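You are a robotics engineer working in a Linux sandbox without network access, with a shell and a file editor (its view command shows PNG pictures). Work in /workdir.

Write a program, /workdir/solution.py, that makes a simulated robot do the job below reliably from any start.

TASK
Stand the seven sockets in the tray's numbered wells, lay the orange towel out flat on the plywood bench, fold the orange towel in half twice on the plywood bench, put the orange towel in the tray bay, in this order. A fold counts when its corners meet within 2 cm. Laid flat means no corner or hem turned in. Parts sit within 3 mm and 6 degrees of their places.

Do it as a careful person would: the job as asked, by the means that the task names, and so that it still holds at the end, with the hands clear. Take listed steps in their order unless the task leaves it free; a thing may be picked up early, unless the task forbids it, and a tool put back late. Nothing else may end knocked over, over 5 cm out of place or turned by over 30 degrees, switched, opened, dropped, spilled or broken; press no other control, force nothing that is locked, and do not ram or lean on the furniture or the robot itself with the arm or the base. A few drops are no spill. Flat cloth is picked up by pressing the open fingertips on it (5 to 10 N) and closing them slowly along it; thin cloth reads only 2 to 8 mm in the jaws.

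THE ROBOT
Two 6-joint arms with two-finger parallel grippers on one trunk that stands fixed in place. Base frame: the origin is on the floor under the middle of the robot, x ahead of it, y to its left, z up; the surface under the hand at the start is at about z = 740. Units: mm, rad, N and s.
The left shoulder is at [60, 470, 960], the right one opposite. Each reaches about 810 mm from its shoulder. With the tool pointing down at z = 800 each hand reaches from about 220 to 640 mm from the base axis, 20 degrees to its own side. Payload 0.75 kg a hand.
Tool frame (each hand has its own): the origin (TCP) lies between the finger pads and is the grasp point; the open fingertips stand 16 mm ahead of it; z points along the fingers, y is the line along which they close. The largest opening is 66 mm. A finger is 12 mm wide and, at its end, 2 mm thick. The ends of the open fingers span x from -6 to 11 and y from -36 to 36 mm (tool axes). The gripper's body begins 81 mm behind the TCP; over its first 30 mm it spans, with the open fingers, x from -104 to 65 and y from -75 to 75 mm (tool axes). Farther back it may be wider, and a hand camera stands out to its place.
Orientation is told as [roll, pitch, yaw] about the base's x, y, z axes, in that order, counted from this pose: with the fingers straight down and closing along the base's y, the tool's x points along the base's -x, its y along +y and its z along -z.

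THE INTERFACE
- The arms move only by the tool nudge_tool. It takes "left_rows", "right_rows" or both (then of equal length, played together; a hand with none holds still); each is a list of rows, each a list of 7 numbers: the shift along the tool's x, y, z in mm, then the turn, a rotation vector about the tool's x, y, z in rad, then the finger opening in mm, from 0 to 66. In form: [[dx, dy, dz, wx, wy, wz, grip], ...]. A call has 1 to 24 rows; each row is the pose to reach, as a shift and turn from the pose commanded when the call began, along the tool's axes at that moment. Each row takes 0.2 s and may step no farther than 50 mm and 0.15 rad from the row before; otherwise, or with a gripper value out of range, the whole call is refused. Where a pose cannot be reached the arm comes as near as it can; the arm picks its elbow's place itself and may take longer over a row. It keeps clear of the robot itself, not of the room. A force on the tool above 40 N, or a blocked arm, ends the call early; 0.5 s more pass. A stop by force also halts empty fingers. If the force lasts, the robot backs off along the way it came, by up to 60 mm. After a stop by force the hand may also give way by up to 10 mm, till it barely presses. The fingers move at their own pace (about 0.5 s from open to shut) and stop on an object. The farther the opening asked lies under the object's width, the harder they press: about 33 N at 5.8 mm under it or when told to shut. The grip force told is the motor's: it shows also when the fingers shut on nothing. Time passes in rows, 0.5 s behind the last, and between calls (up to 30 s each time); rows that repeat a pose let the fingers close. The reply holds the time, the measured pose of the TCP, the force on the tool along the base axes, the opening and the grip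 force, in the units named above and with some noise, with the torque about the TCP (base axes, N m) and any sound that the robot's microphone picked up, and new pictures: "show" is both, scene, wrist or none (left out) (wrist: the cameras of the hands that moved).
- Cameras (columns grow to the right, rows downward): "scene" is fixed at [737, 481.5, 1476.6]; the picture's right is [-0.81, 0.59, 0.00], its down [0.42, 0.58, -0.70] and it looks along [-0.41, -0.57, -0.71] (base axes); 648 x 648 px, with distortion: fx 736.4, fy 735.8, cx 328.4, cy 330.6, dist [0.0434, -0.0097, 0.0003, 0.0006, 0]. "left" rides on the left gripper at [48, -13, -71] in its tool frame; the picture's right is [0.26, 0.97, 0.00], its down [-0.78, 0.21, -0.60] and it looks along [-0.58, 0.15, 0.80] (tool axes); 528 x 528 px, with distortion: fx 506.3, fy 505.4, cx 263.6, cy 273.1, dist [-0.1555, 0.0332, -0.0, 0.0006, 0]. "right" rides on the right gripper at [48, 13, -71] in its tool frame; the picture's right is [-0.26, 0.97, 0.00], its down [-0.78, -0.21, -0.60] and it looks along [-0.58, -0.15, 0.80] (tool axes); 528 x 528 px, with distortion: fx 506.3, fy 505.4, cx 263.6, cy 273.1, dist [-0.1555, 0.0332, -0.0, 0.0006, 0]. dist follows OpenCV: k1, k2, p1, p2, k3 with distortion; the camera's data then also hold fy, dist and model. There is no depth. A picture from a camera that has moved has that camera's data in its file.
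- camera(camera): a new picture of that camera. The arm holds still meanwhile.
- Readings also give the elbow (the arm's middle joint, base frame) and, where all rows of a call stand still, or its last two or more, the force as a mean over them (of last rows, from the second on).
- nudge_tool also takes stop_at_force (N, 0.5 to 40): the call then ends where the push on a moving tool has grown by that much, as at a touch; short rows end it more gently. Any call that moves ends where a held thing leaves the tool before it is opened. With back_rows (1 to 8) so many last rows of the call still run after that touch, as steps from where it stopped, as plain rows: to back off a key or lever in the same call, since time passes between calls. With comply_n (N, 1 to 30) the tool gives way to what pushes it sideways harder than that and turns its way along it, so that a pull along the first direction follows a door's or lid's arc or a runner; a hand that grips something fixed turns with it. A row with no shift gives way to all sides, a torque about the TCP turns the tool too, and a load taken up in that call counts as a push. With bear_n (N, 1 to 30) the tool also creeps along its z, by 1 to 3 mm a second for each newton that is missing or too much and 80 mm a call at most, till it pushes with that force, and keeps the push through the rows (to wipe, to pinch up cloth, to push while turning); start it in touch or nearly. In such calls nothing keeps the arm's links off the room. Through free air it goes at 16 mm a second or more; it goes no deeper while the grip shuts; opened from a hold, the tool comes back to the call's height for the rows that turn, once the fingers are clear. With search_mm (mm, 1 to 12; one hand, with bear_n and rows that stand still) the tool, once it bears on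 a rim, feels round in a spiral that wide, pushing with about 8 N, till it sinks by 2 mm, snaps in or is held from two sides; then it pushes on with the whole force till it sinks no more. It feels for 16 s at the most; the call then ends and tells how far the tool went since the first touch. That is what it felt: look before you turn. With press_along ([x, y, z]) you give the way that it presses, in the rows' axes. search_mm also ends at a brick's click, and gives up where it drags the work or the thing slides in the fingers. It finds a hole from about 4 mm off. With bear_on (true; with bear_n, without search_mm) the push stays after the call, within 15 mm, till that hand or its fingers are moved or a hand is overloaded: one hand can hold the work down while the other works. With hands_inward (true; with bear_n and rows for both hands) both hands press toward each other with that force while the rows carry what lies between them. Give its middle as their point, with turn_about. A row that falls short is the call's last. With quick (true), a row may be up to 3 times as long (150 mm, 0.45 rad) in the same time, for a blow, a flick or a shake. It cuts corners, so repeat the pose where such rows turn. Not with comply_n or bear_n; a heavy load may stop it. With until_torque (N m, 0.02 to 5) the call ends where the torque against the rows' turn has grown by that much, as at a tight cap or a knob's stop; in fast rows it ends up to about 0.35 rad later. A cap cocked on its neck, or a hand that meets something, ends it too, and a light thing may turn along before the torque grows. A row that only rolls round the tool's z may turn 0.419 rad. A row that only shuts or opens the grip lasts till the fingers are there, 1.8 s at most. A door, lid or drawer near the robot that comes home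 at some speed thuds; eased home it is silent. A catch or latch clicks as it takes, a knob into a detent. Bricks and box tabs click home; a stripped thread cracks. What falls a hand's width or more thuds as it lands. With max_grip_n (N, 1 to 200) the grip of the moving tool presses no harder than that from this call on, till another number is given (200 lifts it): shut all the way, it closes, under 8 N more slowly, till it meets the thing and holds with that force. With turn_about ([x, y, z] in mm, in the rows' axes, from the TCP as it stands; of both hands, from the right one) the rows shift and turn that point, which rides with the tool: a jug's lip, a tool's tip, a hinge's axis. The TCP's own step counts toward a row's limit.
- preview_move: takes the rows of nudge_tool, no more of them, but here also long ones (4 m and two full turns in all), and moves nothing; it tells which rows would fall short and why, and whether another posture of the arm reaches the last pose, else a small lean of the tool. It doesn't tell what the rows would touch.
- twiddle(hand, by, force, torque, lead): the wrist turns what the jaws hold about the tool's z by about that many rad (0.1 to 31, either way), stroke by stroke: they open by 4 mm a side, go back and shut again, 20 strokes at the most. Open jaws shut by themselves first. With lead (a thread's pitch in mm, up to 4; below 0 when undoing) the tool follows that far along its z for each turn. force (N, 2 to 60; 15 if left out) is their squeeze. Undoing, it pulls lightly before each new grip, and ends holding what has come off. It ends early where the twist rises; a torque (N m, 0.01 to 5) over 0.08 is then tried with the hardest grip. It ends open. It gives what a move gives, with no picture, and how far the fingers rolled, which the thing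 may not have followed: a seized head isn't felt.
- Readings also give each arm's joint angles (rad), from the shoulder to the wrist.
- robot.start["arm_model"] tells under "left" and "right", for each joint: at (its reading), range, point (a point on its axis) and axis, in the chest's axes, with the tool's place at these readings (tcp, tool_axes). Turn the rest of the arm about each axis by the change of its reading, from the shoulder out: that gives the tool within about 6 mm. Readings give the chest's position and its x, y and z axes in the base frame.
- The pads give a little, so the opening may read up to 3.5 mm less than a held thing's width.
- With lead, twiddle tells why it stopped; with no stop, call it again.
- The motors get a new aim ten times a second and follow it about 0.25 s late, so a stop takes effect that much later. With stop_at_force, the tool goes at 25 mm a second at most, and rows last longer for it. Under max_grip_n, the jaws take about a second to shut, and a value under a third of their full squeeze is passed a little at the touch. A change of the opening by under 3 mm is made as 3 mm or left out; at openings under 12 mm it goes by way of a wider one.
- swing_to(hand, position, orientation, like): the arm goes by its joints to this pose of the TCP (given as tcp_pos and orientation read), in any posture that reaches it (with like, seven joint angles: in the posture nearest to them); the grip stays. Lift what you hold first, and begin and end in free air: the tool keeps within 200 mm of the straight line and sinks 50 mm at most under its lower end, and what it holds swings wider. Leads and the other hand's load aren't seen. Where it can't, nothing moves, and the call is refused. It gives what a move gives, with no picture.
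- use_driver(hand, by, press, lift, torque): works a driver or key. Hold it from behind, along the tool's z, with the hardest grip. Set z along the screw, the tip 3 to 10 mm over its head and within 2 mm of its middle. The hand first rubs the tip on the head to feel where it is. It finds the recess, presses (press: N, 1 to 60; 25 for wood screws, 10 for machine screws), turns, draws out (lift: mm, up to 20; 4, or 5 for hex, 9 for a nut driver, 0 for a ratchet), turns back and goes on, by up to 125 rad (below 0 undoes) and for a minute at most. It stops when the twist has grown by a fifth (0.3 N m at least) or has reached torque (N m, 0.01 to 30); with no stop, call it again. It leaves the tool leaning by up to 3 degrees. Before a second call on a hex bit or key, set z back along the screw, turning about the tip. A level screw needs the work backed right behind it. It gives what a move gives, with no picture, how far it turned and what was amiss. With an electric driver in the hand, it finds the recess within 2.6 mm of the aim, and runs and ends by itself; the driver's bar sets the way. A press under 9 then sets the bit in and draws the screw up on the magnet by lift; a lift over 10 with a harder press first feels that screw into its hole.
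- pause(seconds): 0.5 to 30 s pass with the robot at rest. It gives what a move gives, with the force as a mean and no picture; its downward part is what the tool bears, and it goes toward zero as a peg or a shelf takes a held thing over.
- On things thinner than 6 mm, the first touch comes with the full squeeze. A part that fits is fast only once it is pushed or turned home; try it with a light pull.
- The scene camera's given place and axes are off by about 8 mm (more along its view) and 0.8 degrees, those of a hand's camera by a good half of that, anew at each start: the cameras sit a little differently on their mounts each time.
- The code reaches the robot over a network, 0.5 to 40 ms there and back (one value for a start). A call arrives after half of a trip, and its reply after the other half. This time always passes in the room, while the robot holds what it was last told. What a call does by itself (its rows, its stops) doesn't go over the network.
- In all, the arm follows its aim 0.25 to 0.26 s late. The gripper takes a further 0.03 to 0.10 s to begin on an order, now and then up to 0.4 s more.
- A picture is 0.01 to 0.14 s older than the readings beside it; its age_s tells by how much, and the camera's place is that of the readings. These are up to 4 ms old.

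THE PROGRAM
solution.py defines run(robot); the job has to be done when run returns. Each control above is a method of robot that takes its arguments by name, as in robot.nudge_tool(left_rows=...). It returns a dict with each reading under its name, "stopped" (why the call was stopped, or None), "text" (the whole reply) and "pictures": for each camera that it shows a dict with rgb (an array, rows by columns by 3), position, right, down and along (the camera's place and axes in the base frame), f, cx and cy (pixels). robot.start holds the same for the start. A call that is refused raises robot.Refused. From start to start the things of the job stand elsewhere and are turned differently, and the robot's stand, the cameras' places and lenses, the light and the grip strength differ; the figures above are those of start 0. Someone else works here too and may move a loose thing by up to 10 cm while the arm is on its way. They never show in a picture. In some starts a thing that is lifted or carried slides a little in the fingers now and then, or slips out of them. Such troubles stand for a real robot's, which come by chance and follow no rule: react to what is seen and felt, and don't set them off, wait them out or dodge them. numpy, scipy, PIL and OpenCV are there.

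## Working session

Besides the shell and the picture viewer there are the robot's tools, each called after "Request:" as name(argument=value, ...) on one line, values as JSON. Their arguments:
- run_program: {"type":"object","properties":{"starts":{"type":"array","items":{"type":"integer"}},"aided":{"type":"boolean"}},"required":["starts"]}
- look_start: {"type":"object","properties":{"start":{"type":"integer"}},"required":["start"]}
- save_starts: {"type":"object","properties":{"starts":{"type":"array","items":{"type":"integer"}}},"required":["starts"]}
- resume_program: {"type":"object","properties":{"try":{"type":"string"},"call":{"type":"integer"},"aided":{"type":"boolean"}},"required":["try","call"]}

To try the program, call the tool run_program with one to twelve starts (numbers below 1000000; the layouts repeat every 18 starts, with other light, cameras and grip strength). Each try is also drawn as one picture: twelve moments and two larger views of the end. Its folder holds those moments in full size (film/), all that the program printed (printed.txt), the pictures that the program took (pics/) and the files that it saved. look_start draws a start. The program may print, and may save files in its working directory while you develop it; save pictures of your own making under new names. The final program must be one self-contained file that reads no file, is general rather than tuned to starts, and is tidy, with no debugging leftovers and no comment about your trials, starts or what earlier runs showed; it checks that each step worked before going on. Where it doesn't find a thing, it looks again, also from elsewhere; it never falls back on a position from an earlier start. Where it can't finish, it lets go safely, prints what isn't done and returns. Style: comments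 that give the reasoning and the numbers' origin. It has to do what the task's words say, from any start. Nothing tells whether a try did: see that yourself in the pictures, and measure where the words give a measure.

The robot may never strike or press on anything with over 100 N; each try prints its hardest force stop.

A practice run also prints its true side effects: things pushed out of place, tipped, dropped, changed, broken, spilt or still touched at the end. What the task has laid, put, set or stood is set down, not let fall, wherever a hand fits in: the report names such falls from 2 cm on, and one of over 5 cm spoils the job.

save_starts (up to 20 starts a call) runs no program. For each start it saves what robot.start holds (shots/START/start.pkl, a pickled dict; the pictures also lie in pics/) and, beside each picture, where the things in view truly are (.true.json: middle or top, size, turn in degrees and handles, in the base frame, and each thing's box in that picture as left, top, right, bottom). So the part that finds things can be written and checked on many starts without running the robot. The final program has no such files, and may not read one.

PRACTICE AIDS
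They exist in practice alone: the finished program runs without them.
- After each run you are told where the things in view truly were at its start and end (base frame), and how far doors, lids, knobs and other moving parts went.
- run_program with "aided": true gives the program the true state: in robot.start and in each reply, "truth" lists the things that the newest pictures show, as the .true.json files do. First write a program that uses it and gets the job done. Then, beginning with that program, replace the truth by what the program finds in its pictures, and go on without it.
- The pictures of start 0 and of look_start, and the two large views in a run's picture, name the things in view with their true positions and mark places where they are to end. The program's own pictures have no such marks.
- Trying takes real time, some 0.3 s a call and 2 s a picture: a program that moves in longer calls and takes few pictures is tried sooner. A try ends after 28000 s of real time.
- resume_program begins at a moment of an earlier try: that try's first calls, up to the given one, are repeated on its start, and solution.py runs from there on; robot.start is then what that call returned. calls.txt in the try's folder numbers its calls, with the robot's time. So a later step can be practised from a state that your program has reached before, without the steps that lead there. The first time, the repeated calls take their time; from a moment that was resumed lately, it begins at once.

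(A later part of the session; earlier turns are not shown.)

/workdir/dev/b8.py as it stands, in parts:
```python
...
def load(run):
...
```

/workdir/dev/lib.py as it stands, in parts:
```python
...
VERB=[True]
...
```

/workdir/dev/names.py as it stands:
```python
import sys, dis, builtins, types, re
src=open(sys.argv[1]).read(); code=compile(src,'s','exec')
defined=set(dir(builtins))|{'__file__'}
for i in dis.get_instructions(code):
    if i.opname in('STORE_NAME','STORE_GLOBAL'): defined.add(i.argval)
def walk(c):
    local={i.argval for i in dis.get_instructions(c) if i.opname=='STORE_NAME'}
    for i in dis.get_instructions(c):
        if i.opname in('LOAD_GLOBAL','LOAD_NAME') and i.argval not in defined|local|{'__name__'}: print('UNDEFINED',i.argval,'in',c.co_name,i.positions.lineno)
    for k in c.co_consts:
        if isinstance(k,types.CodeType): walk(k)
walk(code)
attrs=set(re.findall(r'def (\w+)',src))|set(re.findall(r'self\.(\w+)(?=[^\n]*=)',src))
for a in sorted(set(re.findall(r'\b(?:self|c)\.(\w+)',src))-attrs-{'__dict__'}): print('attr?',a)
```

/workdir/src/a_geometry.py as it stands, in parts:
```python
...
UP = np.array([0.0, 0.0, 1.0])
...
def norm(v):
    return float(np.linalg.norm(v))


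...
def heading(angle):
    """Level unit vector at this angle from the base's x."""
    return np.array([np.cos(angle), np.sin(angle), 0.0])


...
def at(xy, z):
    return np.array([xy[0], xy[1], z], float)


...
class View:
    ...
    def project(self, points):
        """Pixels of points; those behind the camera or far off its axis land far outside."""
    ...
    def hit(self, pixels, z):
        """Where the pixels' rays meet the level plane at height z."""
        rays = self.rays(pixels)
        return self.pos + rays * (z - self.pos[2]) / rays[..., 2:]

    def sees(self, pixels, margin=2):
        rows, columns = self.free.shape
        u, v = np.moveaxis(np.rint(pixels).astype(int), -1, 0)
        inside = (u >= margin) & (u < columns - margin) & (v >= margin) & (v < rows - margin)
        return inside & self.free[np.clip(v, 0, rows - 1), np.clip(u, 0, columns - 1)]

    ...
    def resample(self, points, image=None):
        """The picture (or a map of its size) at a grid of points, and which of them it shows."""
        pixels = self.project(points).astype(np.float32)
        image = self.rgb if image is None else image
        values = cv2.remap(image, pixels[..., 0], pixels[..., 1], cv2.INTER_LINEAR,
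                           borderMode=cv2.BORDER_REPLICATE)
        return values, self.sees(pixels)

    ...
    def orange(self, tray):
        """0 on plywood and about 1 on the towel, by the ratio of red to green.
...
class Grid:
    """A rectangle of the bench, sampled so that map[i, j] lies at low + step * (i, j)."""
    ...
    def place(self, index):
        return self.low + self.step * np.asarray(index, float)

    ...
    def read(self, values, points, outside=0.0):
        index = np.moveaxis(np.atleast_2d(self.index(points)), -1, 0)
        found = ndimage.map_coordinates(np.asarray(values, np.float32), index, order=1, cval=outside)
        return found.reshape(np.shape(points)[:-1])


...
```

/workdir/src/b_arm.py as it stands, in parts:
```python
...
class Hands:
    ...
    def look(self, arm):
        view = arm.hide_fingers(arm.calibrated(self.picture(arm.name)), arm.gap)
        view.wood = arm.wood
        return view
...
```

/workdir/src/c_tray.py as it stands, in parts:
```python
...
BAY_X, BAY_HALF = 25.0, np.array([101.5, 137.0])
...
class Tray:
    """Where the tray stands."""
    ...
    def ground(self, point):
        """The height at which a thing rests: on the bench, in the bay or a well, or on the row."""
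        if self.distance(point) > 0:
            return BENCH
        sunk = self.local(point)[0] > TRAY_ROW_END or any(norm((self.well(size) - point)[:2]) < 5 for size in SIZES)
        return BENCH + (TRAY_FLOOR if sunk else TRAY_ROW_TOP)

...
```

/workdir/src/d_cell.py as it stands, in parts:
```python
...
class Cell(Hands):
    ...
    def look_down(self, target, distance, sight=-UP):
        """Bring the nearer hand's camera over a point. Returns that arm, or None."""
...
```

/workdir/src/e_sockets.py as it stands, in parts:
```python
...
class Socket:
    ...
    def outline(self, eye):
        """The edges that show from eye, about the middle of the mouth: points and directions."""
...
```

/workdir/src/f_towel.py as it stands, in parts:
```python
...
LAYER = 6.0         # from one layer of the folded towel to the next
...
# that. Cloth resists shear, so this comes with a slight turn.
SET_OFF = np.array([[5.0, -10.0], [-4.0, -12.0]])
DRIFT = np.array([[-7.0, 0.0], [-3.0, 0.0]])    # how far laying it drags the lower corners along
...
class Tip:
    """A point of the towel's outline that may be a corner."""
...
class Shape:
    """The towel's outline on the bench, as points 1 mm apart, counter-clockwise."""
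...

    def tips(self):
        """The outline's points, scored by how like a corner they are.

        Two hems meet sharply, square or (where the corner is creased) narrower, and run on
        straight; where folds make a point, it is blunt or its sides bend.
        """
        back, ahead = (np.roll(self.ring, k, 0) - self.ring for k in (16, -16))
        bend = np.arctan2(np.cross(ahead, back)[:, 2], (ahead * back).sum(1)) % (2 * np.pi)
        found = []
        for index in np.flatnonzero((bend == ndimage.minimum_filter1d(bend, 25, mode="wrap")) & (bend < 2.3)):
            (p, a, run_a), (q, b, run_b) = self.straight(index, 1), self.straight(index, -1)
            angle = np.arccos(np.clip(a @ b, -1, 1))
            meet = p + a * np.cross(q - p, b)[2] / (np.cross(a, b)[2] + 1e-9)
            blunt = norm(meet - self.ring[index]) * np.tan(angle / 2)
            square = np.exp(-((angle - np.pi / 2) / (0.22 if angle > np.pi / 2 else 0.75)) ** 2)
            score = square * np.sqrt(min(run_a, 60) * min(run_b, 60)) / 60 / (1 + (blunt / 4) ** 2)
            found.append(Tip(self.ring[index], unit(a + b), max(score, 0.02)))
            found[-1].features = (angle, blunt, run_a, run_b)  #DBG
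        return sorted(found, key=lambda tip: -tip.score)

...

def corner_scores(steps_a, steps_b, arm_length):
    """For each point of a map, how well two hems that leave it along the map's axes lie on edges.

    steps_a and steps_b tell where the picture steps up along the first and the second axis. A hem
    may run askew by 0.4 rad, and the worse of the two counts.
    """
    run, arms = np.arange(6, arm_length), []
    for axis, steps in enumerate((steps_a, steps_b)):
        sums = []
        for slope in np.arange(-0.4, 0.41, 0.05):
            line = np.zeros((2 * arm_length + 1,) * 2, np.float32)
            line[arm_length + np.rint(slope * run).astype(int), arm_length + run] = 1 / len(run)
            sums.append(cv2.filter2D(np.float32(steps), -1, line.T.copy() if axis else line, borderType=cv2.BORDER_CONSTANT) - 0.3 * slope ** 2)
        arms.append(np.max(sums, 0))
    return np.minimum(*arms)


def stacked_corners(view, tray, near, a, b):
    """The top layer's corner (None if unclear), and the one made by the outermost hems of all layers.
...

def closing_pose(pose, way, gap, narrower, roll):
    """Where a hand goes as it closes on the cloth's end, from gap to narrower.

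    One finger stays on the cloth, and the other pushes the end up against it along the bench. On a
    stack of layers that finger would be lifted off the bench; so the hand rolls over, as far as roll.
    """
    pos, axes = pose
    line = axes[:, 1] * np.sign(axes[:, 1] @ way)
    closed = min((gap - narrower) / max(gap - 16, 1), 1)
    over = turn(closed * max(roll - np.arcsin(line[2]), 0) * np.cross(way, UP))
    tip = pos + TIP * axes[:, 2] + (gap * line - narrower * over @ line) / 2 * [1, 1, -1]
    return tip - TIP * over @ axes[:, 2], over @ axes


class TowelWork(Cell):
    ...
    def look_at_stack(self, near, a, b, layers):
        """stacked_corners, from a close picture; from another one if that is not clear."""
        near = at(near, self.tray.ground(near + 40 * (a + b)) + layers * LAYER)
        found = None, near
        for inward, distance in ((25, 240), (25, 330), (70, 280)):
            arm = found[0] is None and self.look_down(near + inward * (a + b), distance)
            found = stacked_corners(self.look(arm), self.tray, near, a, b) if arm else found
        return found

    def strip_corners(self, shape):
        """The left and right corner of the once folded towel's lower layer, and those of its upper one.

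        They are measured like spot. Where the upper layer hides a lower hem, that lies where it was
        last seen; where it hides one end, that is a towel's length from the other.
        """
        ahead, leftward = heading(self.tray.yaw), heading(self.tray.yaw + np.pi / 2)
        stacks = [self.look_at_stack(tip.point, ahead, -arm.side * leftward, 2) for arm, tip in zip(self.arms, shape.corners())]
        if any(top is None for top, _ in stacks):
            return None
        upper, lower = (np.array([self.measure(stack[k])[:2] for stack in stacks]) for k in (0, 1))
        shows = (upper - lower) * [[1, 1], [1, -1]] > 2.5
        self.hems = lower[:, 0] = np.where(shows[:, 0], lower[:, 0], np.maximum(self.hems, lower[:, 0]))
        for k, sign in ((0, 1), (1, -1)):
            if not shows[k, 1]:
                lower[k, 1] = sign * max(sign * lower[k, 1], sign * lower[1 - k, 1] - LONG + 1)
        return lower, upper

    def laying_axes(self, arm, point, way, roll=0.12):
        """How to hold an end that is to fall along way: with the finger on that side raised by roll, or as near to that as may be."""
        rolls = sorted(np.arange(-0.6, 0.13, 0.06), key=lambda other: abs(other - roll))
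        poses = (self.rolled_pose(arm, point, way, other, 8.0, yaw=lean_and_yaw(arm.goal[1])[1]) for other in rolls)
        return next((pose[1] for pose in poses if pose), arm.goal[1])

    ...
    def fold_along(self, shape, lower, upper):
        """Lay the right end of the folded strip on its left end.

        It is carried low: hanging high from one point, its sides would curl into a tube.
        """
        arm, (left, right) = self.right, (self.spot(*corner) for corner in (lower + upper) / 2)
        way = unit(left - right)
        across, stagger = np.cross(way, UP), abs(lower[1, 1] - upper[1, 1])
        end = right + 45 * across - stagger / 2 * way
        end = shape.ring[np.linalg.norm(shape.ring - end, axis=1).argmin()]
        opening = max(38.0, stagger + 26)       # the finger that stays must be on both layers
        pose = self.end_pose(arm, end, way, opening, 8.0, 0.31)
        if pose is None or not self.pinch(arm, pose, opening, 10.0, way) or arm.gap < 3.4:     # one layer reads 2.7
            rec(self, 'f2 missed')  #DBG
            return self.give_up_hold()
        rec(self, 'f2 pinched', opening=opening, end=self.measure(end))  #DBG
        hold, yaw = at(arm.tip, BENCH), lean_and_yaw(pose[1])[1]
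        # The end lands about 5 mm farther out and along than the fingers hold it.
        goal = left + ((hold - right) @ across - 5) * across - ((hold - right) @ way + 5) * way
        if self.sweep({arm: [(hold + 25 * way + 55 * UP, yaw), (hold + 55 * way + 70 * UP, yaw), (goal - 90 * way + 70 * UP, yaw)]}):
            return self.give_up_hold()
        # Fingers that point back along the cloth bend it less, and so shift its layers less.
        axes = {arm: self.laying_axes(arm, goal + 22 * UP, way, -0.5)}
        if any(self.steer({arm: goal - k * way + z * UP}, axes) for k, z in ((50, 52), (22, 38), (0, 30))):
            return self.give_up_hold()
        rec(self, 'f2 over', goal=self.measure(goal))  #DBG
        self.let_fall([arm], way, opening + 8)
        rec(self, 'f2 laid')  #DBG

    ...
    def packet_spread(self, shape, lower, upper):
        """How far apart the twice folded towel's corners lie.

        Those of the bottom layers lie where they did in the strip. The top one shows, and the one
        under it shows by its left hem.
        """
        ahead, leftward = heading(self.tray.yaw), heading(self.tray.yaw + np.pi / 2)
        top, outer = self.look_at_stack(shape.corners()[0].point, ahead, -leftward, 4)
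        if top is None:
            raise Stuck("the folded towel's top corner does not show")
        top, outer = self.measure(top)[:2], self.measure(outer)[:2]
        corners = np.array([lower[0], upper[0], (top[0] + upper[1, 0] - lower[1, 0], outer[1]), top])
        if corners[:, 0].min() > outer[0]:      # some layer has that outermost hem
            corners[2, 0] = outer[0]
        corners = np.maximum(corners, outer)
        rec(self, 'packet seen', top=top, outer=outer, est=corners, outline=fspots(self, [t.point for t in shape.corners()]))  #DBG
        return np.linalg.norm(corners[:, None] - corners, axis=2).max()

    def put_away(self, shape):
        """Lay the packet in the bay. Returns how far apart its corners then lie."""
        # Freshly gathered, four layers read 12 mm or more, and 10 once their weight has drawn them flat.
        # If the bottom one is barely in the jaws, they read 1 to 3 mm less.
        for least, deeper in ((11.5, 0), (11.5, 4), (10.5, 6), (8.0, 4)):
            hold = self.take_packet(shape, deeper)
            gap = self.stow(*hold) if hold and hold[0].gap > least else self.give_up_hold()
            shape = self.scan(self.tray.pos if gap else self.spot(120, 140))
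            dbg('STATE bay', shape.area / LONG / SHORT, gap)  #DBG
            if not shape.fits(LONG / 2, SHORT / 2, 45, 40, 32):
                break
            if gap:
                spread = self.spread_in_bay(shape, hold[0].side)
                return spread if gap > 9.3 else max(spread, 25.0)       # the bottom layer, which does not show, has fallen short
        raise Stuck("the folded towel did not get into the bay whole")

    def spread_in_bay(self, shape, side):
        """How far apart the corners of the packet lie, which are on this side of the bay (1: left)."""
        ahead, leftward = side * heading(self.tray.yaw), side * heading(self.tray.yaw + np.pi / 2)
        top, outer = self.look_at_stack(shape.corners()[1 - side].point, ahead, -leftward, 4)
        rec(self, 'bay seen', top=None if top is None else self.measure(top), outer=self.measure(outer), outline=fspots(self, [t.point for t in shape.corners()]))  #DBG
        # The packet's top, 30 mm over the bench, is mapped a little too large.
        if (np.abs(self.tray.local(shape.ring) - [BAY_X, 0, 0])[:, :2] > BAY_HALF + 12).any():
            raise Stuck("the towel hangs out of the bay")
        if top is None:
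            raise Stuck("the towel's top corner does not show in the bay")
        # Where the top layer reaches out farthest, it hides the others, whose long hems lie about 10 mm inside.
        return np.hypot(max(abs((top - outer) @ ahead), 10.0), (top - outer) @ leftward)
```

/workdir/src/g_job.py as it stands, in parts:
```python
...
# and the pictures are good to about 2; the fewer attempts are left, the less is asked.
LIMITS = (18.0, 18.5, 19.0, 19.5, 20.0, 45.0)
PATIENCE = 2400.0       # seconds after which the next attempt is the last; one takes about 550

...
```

View /tmp/o.png

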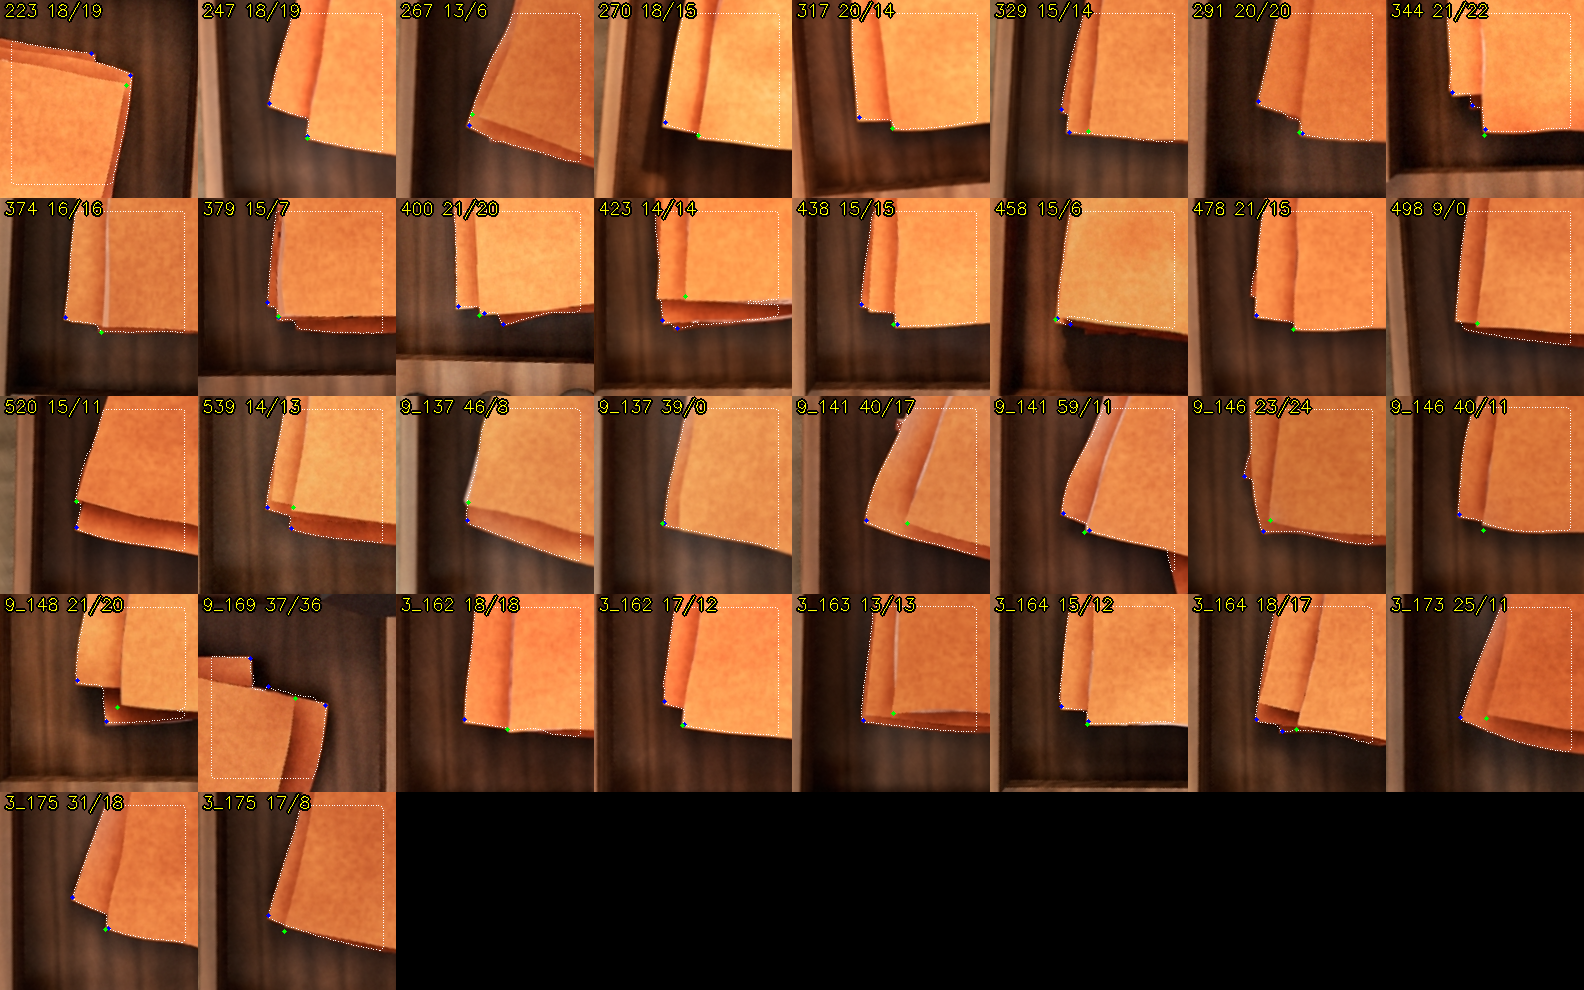

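```bash
cd /workdir && cp -r src src_bak_0615 && python3 - <<'E'
p='src/f_towel.py'; s=open(p).read()
def rep(a,b):
    global s
    assert s.count(a)==1,a; s=s.replace(a,b)
rep("SET_OFF = np.array([[5.0, -10.0], [-4.0, -12.0]])","SET_OFF = np.array([[2.5, -10.0], [-4.0, -12.0]])")
rep("""        back, ahead = (np.roll(self.ring, k, 0) - self.ring for k in (16, -16))
        bend = np.arctan2(np.cross(ahead, back)[:, 2], (ahead * back).sum(1)) % (2 * np.pi)
        found = []
        for index in np.flatnonzero((bend == ndimage.minimum_filter1d(bend, 25, mode="wrap")) & (bend < 2.3)):
""","""        found = []
        for index in self.points(16, 25):
""")
rep("""    def tips(self):
""","""    def points(self, reach, window):
        \"\"\"Where the outline, taken over reach either way, comes to a point: the sharpest within a window.\"\"\"
        back, ahead = (np.roll(self.ring, k, 0) - self.ring for k in (reach, -reach))
        bend = np.arctan2(np.cross(ahead, back)[:, 2], (ahead * back).sum(1)) % (2 * np.pi)
        return np.flatnonzero((bend == ndimage.minimum_filter1d(bend, window, mode="wrap")) & (bend < 2.3))

    def tips(self):
""")
rep("""def closing_pose(pose, way, gap, narrower, roll):
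""","""def jutting_corners(view, tray, top):
    \"\"\"The corners of lower layers that show beside the top one, as points of the stack's outline.\"\"\"
    grid = Grid(top[:2] - 50, top[:2] + 50, 0.4)
    shape = Shape(grid, ndimage.binary_opening(view.resample(grid.points(top[2]), view.orange(tray))[0] > 0.3, iterations=2))
    points = [at(point, top[2]) for point in shape.ring[shape.points(3, 5)]]
    # They lie about two layers under the top. A finger that crosses a hem makes a point too.
    return [view.hit(view.project(point), top[2] - 2 * LAYER) for point in points
            if 3 < norm(point - top) < 30 and view.sees(view.project(point + 4 * np.r_[np.eye(3), -np.eye(3)])).all()]


def closing_pose(pose, way, gap, narrower, roll):
""")
rep("""        \"\"\"stacked_corners, from a close picture; from another one if that is not clear.\"\"\"
        near = at(near, self.tray.ground(near + 40 * (a + b)) + layers * LAYER)
        found = None, near
        for inward, distance in ((25, 240), (25, 330), (70, 280)):
            arm = found[0] is None and self.look_down(near + inward * (a + b), distance)
            found = stacked_corners(self.look(arm), self.tray, near, a, b) if arm else found
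        return found
""","""        \"\"\"stacked_corners and the close picture that shows them; another is taken if the first is not clear.\"\"\"
        near = at(near, self.tray.ground(near + 40 * (a + b)) + layers * LAYER)
        for inward, distance in ((25, 240), (25, 330), (70, 280)):
            arm = self.look_down(near + inward * (a + b), distance)
            if arm:
                view = self.look(arm)
                top, outer = stacked_corners(view, self.tray, near, a, b)
                if top is not None:
                    return top, outer, view
        return None, near, None
""")
rep("if any(top is None for top, _ in stacks):","if any(top is None for top, _, _ in stacks):")
rep("top, outer = self.look_at_stack(shape.corners()[0].point, ahead, -leftward, 4)","top, outer, _ = self.look_at_stack(shape.corners()[0].point, ahead, -leftward, 4)")
rep("top, outer = self.look_at_stack(shape.corners()[1 - side].point, ahead, -leftward, 4)","top, outer, view = self.look_at_stack(shape.corners()[1 - side].point, ahead, -leftward, 4)")
rep("""        # Where the top layer reaches out farthest, it hides the others, whose long hems lie about 10 mm inside.
        return np.hypot(max(abs((top - outer) @ ahead), 10.0), (top - outer) @ leftward)
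""","""        # Where the top layer reaches out farthest, it hides the others, whose long hems lie about 10 mm inside.
        hidden = np.hypot(max(abs((top - outer) @ ahead), 10.0), (top - outer) @ leftward)
        return max(hidden, farthest_apart([top] + jutting_corners(view, self.tray, top)))
""")
rep("        return np.linalg.norm(corners[:, None] - corners, axis=2).max()\n","        return farthest_apart(corners)\n")
rep("""def corner_scores(steps_a""","""def farthest_apart(points):
    \"\"\"The largest distance between any two points, as seen from above.\"\"\"
    return max(norm(p[:2] - q[:2]) for p in points for q in points)


def corner_scores(steps_a""")
rep("""        # Fingers that point back along the cloth bend it less, and so shift its layers less.
        axes = {arm: self.laying_axes(arm, goal + 22 * UP, way, -0.5)}
""","""        # Fingers that point back along the cloth bend it less, and so shift its layers less. Where
        # reach forces them askew of that, the end bunches up and lands short, by up to 10 mm.
        askew = norm(self.laying_axes(arm, goal + 22 * UP, way, -0.5)[:, 2] + np.sin(0.5) * way + np.cos(0.5) * UP)
        goal = goal + np.interp(askew, (0.17, 0.62), (0, 10)) * way
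        axes = {arm: self.laying_axes(arm, goal + 22 * UP, way, -0.5)}
""")
rep("return spread if gap > 9.3 else","return spread if gap > 9.6 else")
open(p,'w').write(s)
p='src/g_job.py'; s=open(p).read()
rep("LIMITS = (18.0, 18.5, 19.0, 19.5, 20.0, 45.0)","LIMITS = (18.0, 18.5, 19.0, 19.0, 19.5, 20.0, 45.0)")
rep("PATIENCE = 2400.0       # seconds after which the next attempt is the last; one takes about 550","PATIENCE = 3600.0       # seconds after which the next attempt is the last; one takes about 650")
open(p,'w').write(s)
E
grep -n "\.points\b" src/f_towel.py | head -20; cd dev && cat > u6.py <<'E'
from lib import *
VERB[0]=False
for s,d,t,C,side in pickle.load(open('/tmp/bay2.pkl','rb')):
    v=object.__new__(View); v.__dict__.update(d); tray=Tray(*t); a,b=side*heading(tray.yaw),-side*heading(tray.yaw+np.pi/2)
    m=at(C.mean(0),772); grid=Grid(m[:2]-50,m[:2]+50,0.5); P=grid.points(772); o=v.resample(P,v.orange(tray))[0]>0.4
    near=P[ndimage.binary_opening(o,iterations=3)]; near=near[(near@(a+b)).argmin()]
    c=object.__new__(TowelWork); c.tray=tray; c.look_down=lambda *a:True; c.look=lambda arm:v
    class S:
        ring=tray.place(BAY_X,0,0)[None]
        def corners(self): return [Tip(near,a,1)]*4
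    rec=fspots=lambda *a,**k:None
    print(s,f'{farthest_apart(C):.1f}/{c.spread_in_bay(S(),side):.1f}',end='   ')
E
python3 u6.py; echo; cat m5.py | head -40
```

```text
42:        self.points, self.blue, self.views = grid.points(BENCH + THICK), blue, []
46:        orange, seen = view.resample(self.points, view.orange(tray))
47:        r, _, b = cv2.split(cv2.blur(view.resample(self.points)[0], (5, 5)).astype(float))
105:        for index in self.points(16, 25):
213:    shape = Shape(grid, ndimage.binary_opening(view.resample(grid.points(top[2]), view.orange(tray))[0] > 0.3, iterations=2))
214:    points = [at(point, top[2]) for point in shape.ring[shape.points(3, 5)]]
277:            unseen = survey.points[ndimage.binary_dilation(mask, iterations=3) & ~mask & ~survey.seen]

from mock import *
for ck in ('047_start115','047_start105','048_start121','047_start101','047_start91','048_start125'):
  c=make(X,ck); print(ck,c.tray.pos); c.hems=np.array([45.,45]); RNG[:]=[np.random.default_rng(1)]; pick_params(); DEV['t']=0; n=len(REC)
  script=[(2,22,290,434),(50,30,290,434),(50,38,165,434),(45,28,145,434),(42,24,145,217),(190,-250,145,217)]
  c.scan=lambda near: rect(c,*script.pop(0))
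  cs=[(np.array([[50,38],[50,472.]]),np.array([[76,34],[96,468.]])),(np.array([[45,38],[47,472.]]),np.array([[50,29],[44,461.]]))]
  c.strip_corners=lambda sh: cs.pop(0)
  c.look_at_stack=lambda near,a,b,l:(near+5*a+10*b,near)
  S.IDX.update(lower=np.array([0,1]),upper=np.array([3,2]))
  c.handle_towel(); print(round(DEV['t']),[(r['note'],r.get('part') or r.get('upper') if r['note'] in('st pinched','f1 drawn') else '') for r in REC[n:]])
  for r in REC[n:]:
    if r['note'] in('st pinched','st over','f2 over'): print('   ',r['note'],r['tips'].round().tolist(),[a[:,2].round(2).tolist() for a in r['axes']])Traceback (most recent call last):
  File "/workdir/dev/u6.py", line 12, in <module>
    print(s,f'{farthest_apart(C):.1f}/{c.spread_in_bay(S(),side):.1f}',end='   ')
                                       ~~~~~~~~~~~~~~~^^^^^^^^^^
  File "/workdir/src/f_towel.py", line 941, in spread_in_bay
    rec(self, 'bay seen', top=None if top is None else self.measure(top), outer=self.measure(outer), outline=fspots(self, [t.point for t in shape.corners()]))  #DBG
    ^^^
NameError: name 'rec' is not defined
```

```bash
cd /workdir; ls src; cat dev/u6.py; echo ------; cat dev/m5.py; echo -----; cat dev/mk.sh; cat dev/final.sh
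```

```text
a_geometry.py
b_arm.py
c_tray.py
d_cell.py
e_sockets.py
f_towel.py
g_job.py
from lib import *
VERB[0]=False
for s,d,t,C,side in pickle.load(open('/tmp/bay2.pkl','rb')):
    v=object.__new__(View); v.__dict__.update(d); tray=Tray(*t); a,b=side*heading(tray.yaw),-side*heading(tray.yaw+np.pi/2)
    m=at(C.mean(0),772); grid=Grid(m[:2]-50,m[:2]+50,0.5); P=grid.points(772); o=v.resample(P,v.orange(tray))[0]>0.4
    near=P[ndimage.binary_opening(o,iterations=3)]; near=near[(near@(a+b)).argmin()]
    c=object.__new__(TowelWork); c.tray=tray; c.look_down=lambda *a:True; c.look=lambda arm:v
    class S:
        ring=tray.place(BAY_X,0,0)[None]
        def corners(self): return [Tip(near,a,1)]*4
    rec=fspots=lambda *a,**k:None
    print(s,f'{farthest_apart(C):.1f}/{c.spread_in_bay(S(),side):.1f}',end='   ')
------
from mock import *
for ck in ('047_start115','047_start105','048_start121','047_start101','047_start91','048_start125'):
  c=make(X,ck); print(ck,c.tray.pos); c.hems=np.array([45.,45]); RNG[:]=[np.random.default_rng(1)]; pick_params(); DEV['t']=0; n=len(REC)
  script=[(2,22,290,434),(50,30,290,434),(50,38,165,434),(45,28,145,434),(42,24,145,217),(190,-250,145,217)]
  c.scan=lambda near: rect(c,*script.pop(0))
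  cs=[(np.array([[50,38],[50,472.]]),np.array([[76,34],[96,468.]])),(np.array([[45,38],[47,472.]]),np.array([[50,29],[44,461.]]))]
  c.strip_corners=lambda sh: cs.pop(0)
  c.look_at_stack=lambda near,a,b,l:(near+5*a+10*b,near)
  S.IDX.update(lower=np.array([0,1]),upper=np.array([3,2]))
  c.handle_towel(); print(round(DEV['t']),[(r['note'],r.get('part') or r.get('upper') if r['note'] in('st pinched','f1 drawn') else '') for r in REC[n:]])
  for r in REC[n:]:
    if r['note'] in('st pinched','st over','f2 over'): print('   ',r['note'],r['tips'].round().tolist(),[a[:,2].round(2).tolist() for a in r['axes']])
-----
#!/bin/bash
cd /workdir; cat src/[a-y]_*.py dev/harness.py dev/tw.py dev/$1.py > solution.py; python3 dev/names.py solution.py; date
#!/bin/bash
cd /workdir; python3 - <<'P'
import glob,re
s='\n\n\n'.join(''.join(l for l in open(f) if not l.rstrip().endswith('#DBG')).strip('\n') for f in sorted(glob.glob('src/[a-y]_*.py')))+'\n'
s=re.sub(r'\n{4,}','\n\n\n',s)
open('solution.py','w').write(s)
P
python3 dev/names.py solution.py; python3 -c "import solution"; grep -n -i "dbg\|rec(\|tell(\|DEV\b\|pickle\|open(\|fspots\|truth\b.*\[" solution.py; wc solution.py; date
```

```bash
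cd /workdir; diff -r src_bak_0615 src
```

```text
diff -r src_bak_0615/f_towel.py src/f_towel.py
22c22
< SET_OFF = np.array([[5.0, -10.0], [-4.0, -12.0]])
---
> SET_OFF = np.array([[2.5, -10.0], [-4.0, -12.0]])
91a92,97
>     def points(self, reach, window):
>         """Where the outline, taken over reach either way, comes to a point: the sharpest within a window."""
>         back, ahead = (np.roll(self.ring, k, 0) - self.ring for k in (reach, -reach))
>         bend = np.arctan2(np.cross(ahead, back)[:, 2], (ahead * back).sum(1)) % (2 * np.pi)
>         return np.flatnonzero((bend == ndimage.minimum_filter1d(bend, window, mode="wrap")) & (bend < 2.3))
> 
98,99d103
<         back, ahead = (np.roll(self.ring, k, 0) - self.ring for k in (16, -16))
<         bend = np.arctan2(np.cross(ahead, back)[:, 2], (ahead * back).sum(1)) % (2 * np.pi)
101c105
<         for index in np.flatnonzero((bend == ndimage.minimum_filter1d(bend, 25, mode="wrap")) & (bend < 2.3)):
---
>         for index in self.points(16, 25):
159a164,168
> def farthest_apart(points):
>     """The largest distance between any two points, as seen from above."""
>     return max(norm(p[:2] - q[:2]) for p in points for q in points)
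> 
> 
200a210,219
> def jutting_corners(view, tray, top):
>     """The corners of lower layers that show beside the top one, as points of the stack's outline."""
>     grid = Grid(top[:2] - 50, top[:2] + 50, 0.4)
>     shape = Shape(grid, ndimage.binary_opening(view.resample(grid.points(top[2]), view.orange(tray))[0] > 0.3, iterations=2))
>     points = [at(point, top[2]) for point in shape.ring[shape.points(3, 5)]]
>     # They lie about two layers under the top. A finger that crosses a hem makes a point too.
>     return [view.hit(view.project(point), top[2] - 2 * LAYER) for point in points
>             if 3 < norm(point - top) < 30 and view.sees(view.project(point + 4 * np.r_[np.eye(3), -np.eye(3)])).all()]
> 
> 
626c645
<         """stacked_corners, from a close picture; from another one if that is not clear."""
---
>         """stacked_corners and the close picture that shows them; another is taken if the first is not clear."""
628d646
<         found = None, near
630,632c648,654
<             arm = found[0] is None and self.look_down(near + inward * (a + b), distance)
<             found = stacked_corners(self.look(arm), self.tray, near, a, b) if arm else found
<         return found
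---
>             arm = self.look_down(near + inward * (a + b), distance)
>             if arm:
>                 view = self.look(arm)
>                 top, outer = stacked_corners(view, self.tray, near, a, b)
>                 if top is not None:
>                     return top, outer, view
>         return None, near, None
642c664
<         if any(top is None for top, _ in stacks):
---
>         if any(top is None for top, _, _ in stacks):
777c799,802
<         # Fingers that point back along the cloth bend it less, and so shift its layers less.
---
>         # Fingers that point back along the cloth bend it less, and so shift its layers less. Where
>         # reach forces them askew of that, the end bunches up and lands short, by up to 10 mm.
>         askew = norm(self.laying_axes(arm, goal + 22 * UP, way, -0.5)[:, 2] + np.sin(0.5) * way + np.cos(0.5) * UP)
>         goal = goal + np.interp(askew, (0.17, 0.62), (0, 10)) * way
885c910
<         top, outer = self.look_at_stack(shape.corners()[0].point, ahead, -leftward, 4)
---
>         top, outer, _ = self.look_at_stack(shape.corners()[0].point, ahead, -leftward, 4)
894c919
<         return np.linalg.norm(corners[:, None] - corners, axis=2).max()
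---
>         return farthest_apart(corners)
909c934
<                 return spread if gap > 9.3 else max(spread, 25.0)       # the bottom layer, which does not show, has fallen short
---
>                 return spread if gap > 9.6 else max(spread, 25.0)       # the bottom layer, which does not show, has fallen short
915c940
<         top, outer = self.look_at_stack(shape.corners()[1 - side].point, ahead, -leftward, 4)
---
>         top, outer, view = self.look_at_stack(shape.corners()[1 - side].point, ahead, -leftward, 4)
923c948,949
<         return np.hypot(max(abs((top - outer) @ ahead), 10.0), (top - outer) @ leftward)
---
>         hidden = np.hypot(max(abs((top - outer) @ ahead), 10.0), (top - outer) @ leftward)
>         return max(hidden, farthest_apart([top] + jutting_corners(view, self.tray, top)))
diff -r src_bak_0615/g_job.py src/g_job.py
10,11c10,11
< LIMITS = (18.0, 18.5, 19.0, 19.5, 20.0, 45.0)
< PATIENCE = 2400.0       # seconds after which the next attempt is the last; one takes about 550
---
> LIMITS = (18.0, 18.5, 19.0, 19.0, 19.5, 20.0, 45.0)
> PATIENCE = 3600.0       # seconds after which the next attempt is the last; one takes about 650
```

```bash
cd /workdir/dev; sed -i 's/^VERB\[0\]=False/VERB[0]=False\nimport lib; lib.rec=lib.fspots=lambda *a,**k:None/' u6.py; timeout 200 python3 u6.py; echo
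```

```text
223 18.4/19.4   247 17.8/18.9   267 12.6/10.6   270 18.4/17.2   317 19.8/16.0   329 14.8/15.6   291 19.7/19.7   344 21.2/22.2   374 16.0/16.4   379 14.9/15.5   400 20.6/20.5   423 13.9/15.0   438 15.2/16.4   458 14.9/10.0   478 20.8/17.6   498 9.1/13.5   520 15.3/11.0   539 14.3/14.5   9_137 45.8/10.2   9_137 38.8/10.0   9_141 39.8/21.0   9_141 59.4/14.5   9_146 23.4/23.9   9_146 39.8/15.2   9_148 21.2/21.5   9_169 37.2/34.0   3_162 18.2/19.7   3_162 17.5/12.8   3_163 13.0/16.4   3_164 15.0/15.2   3_164 17.9/18.4   3_173 25.5/16.0   3_175 31.0/17.6   3_175 16.6/12.2   
```

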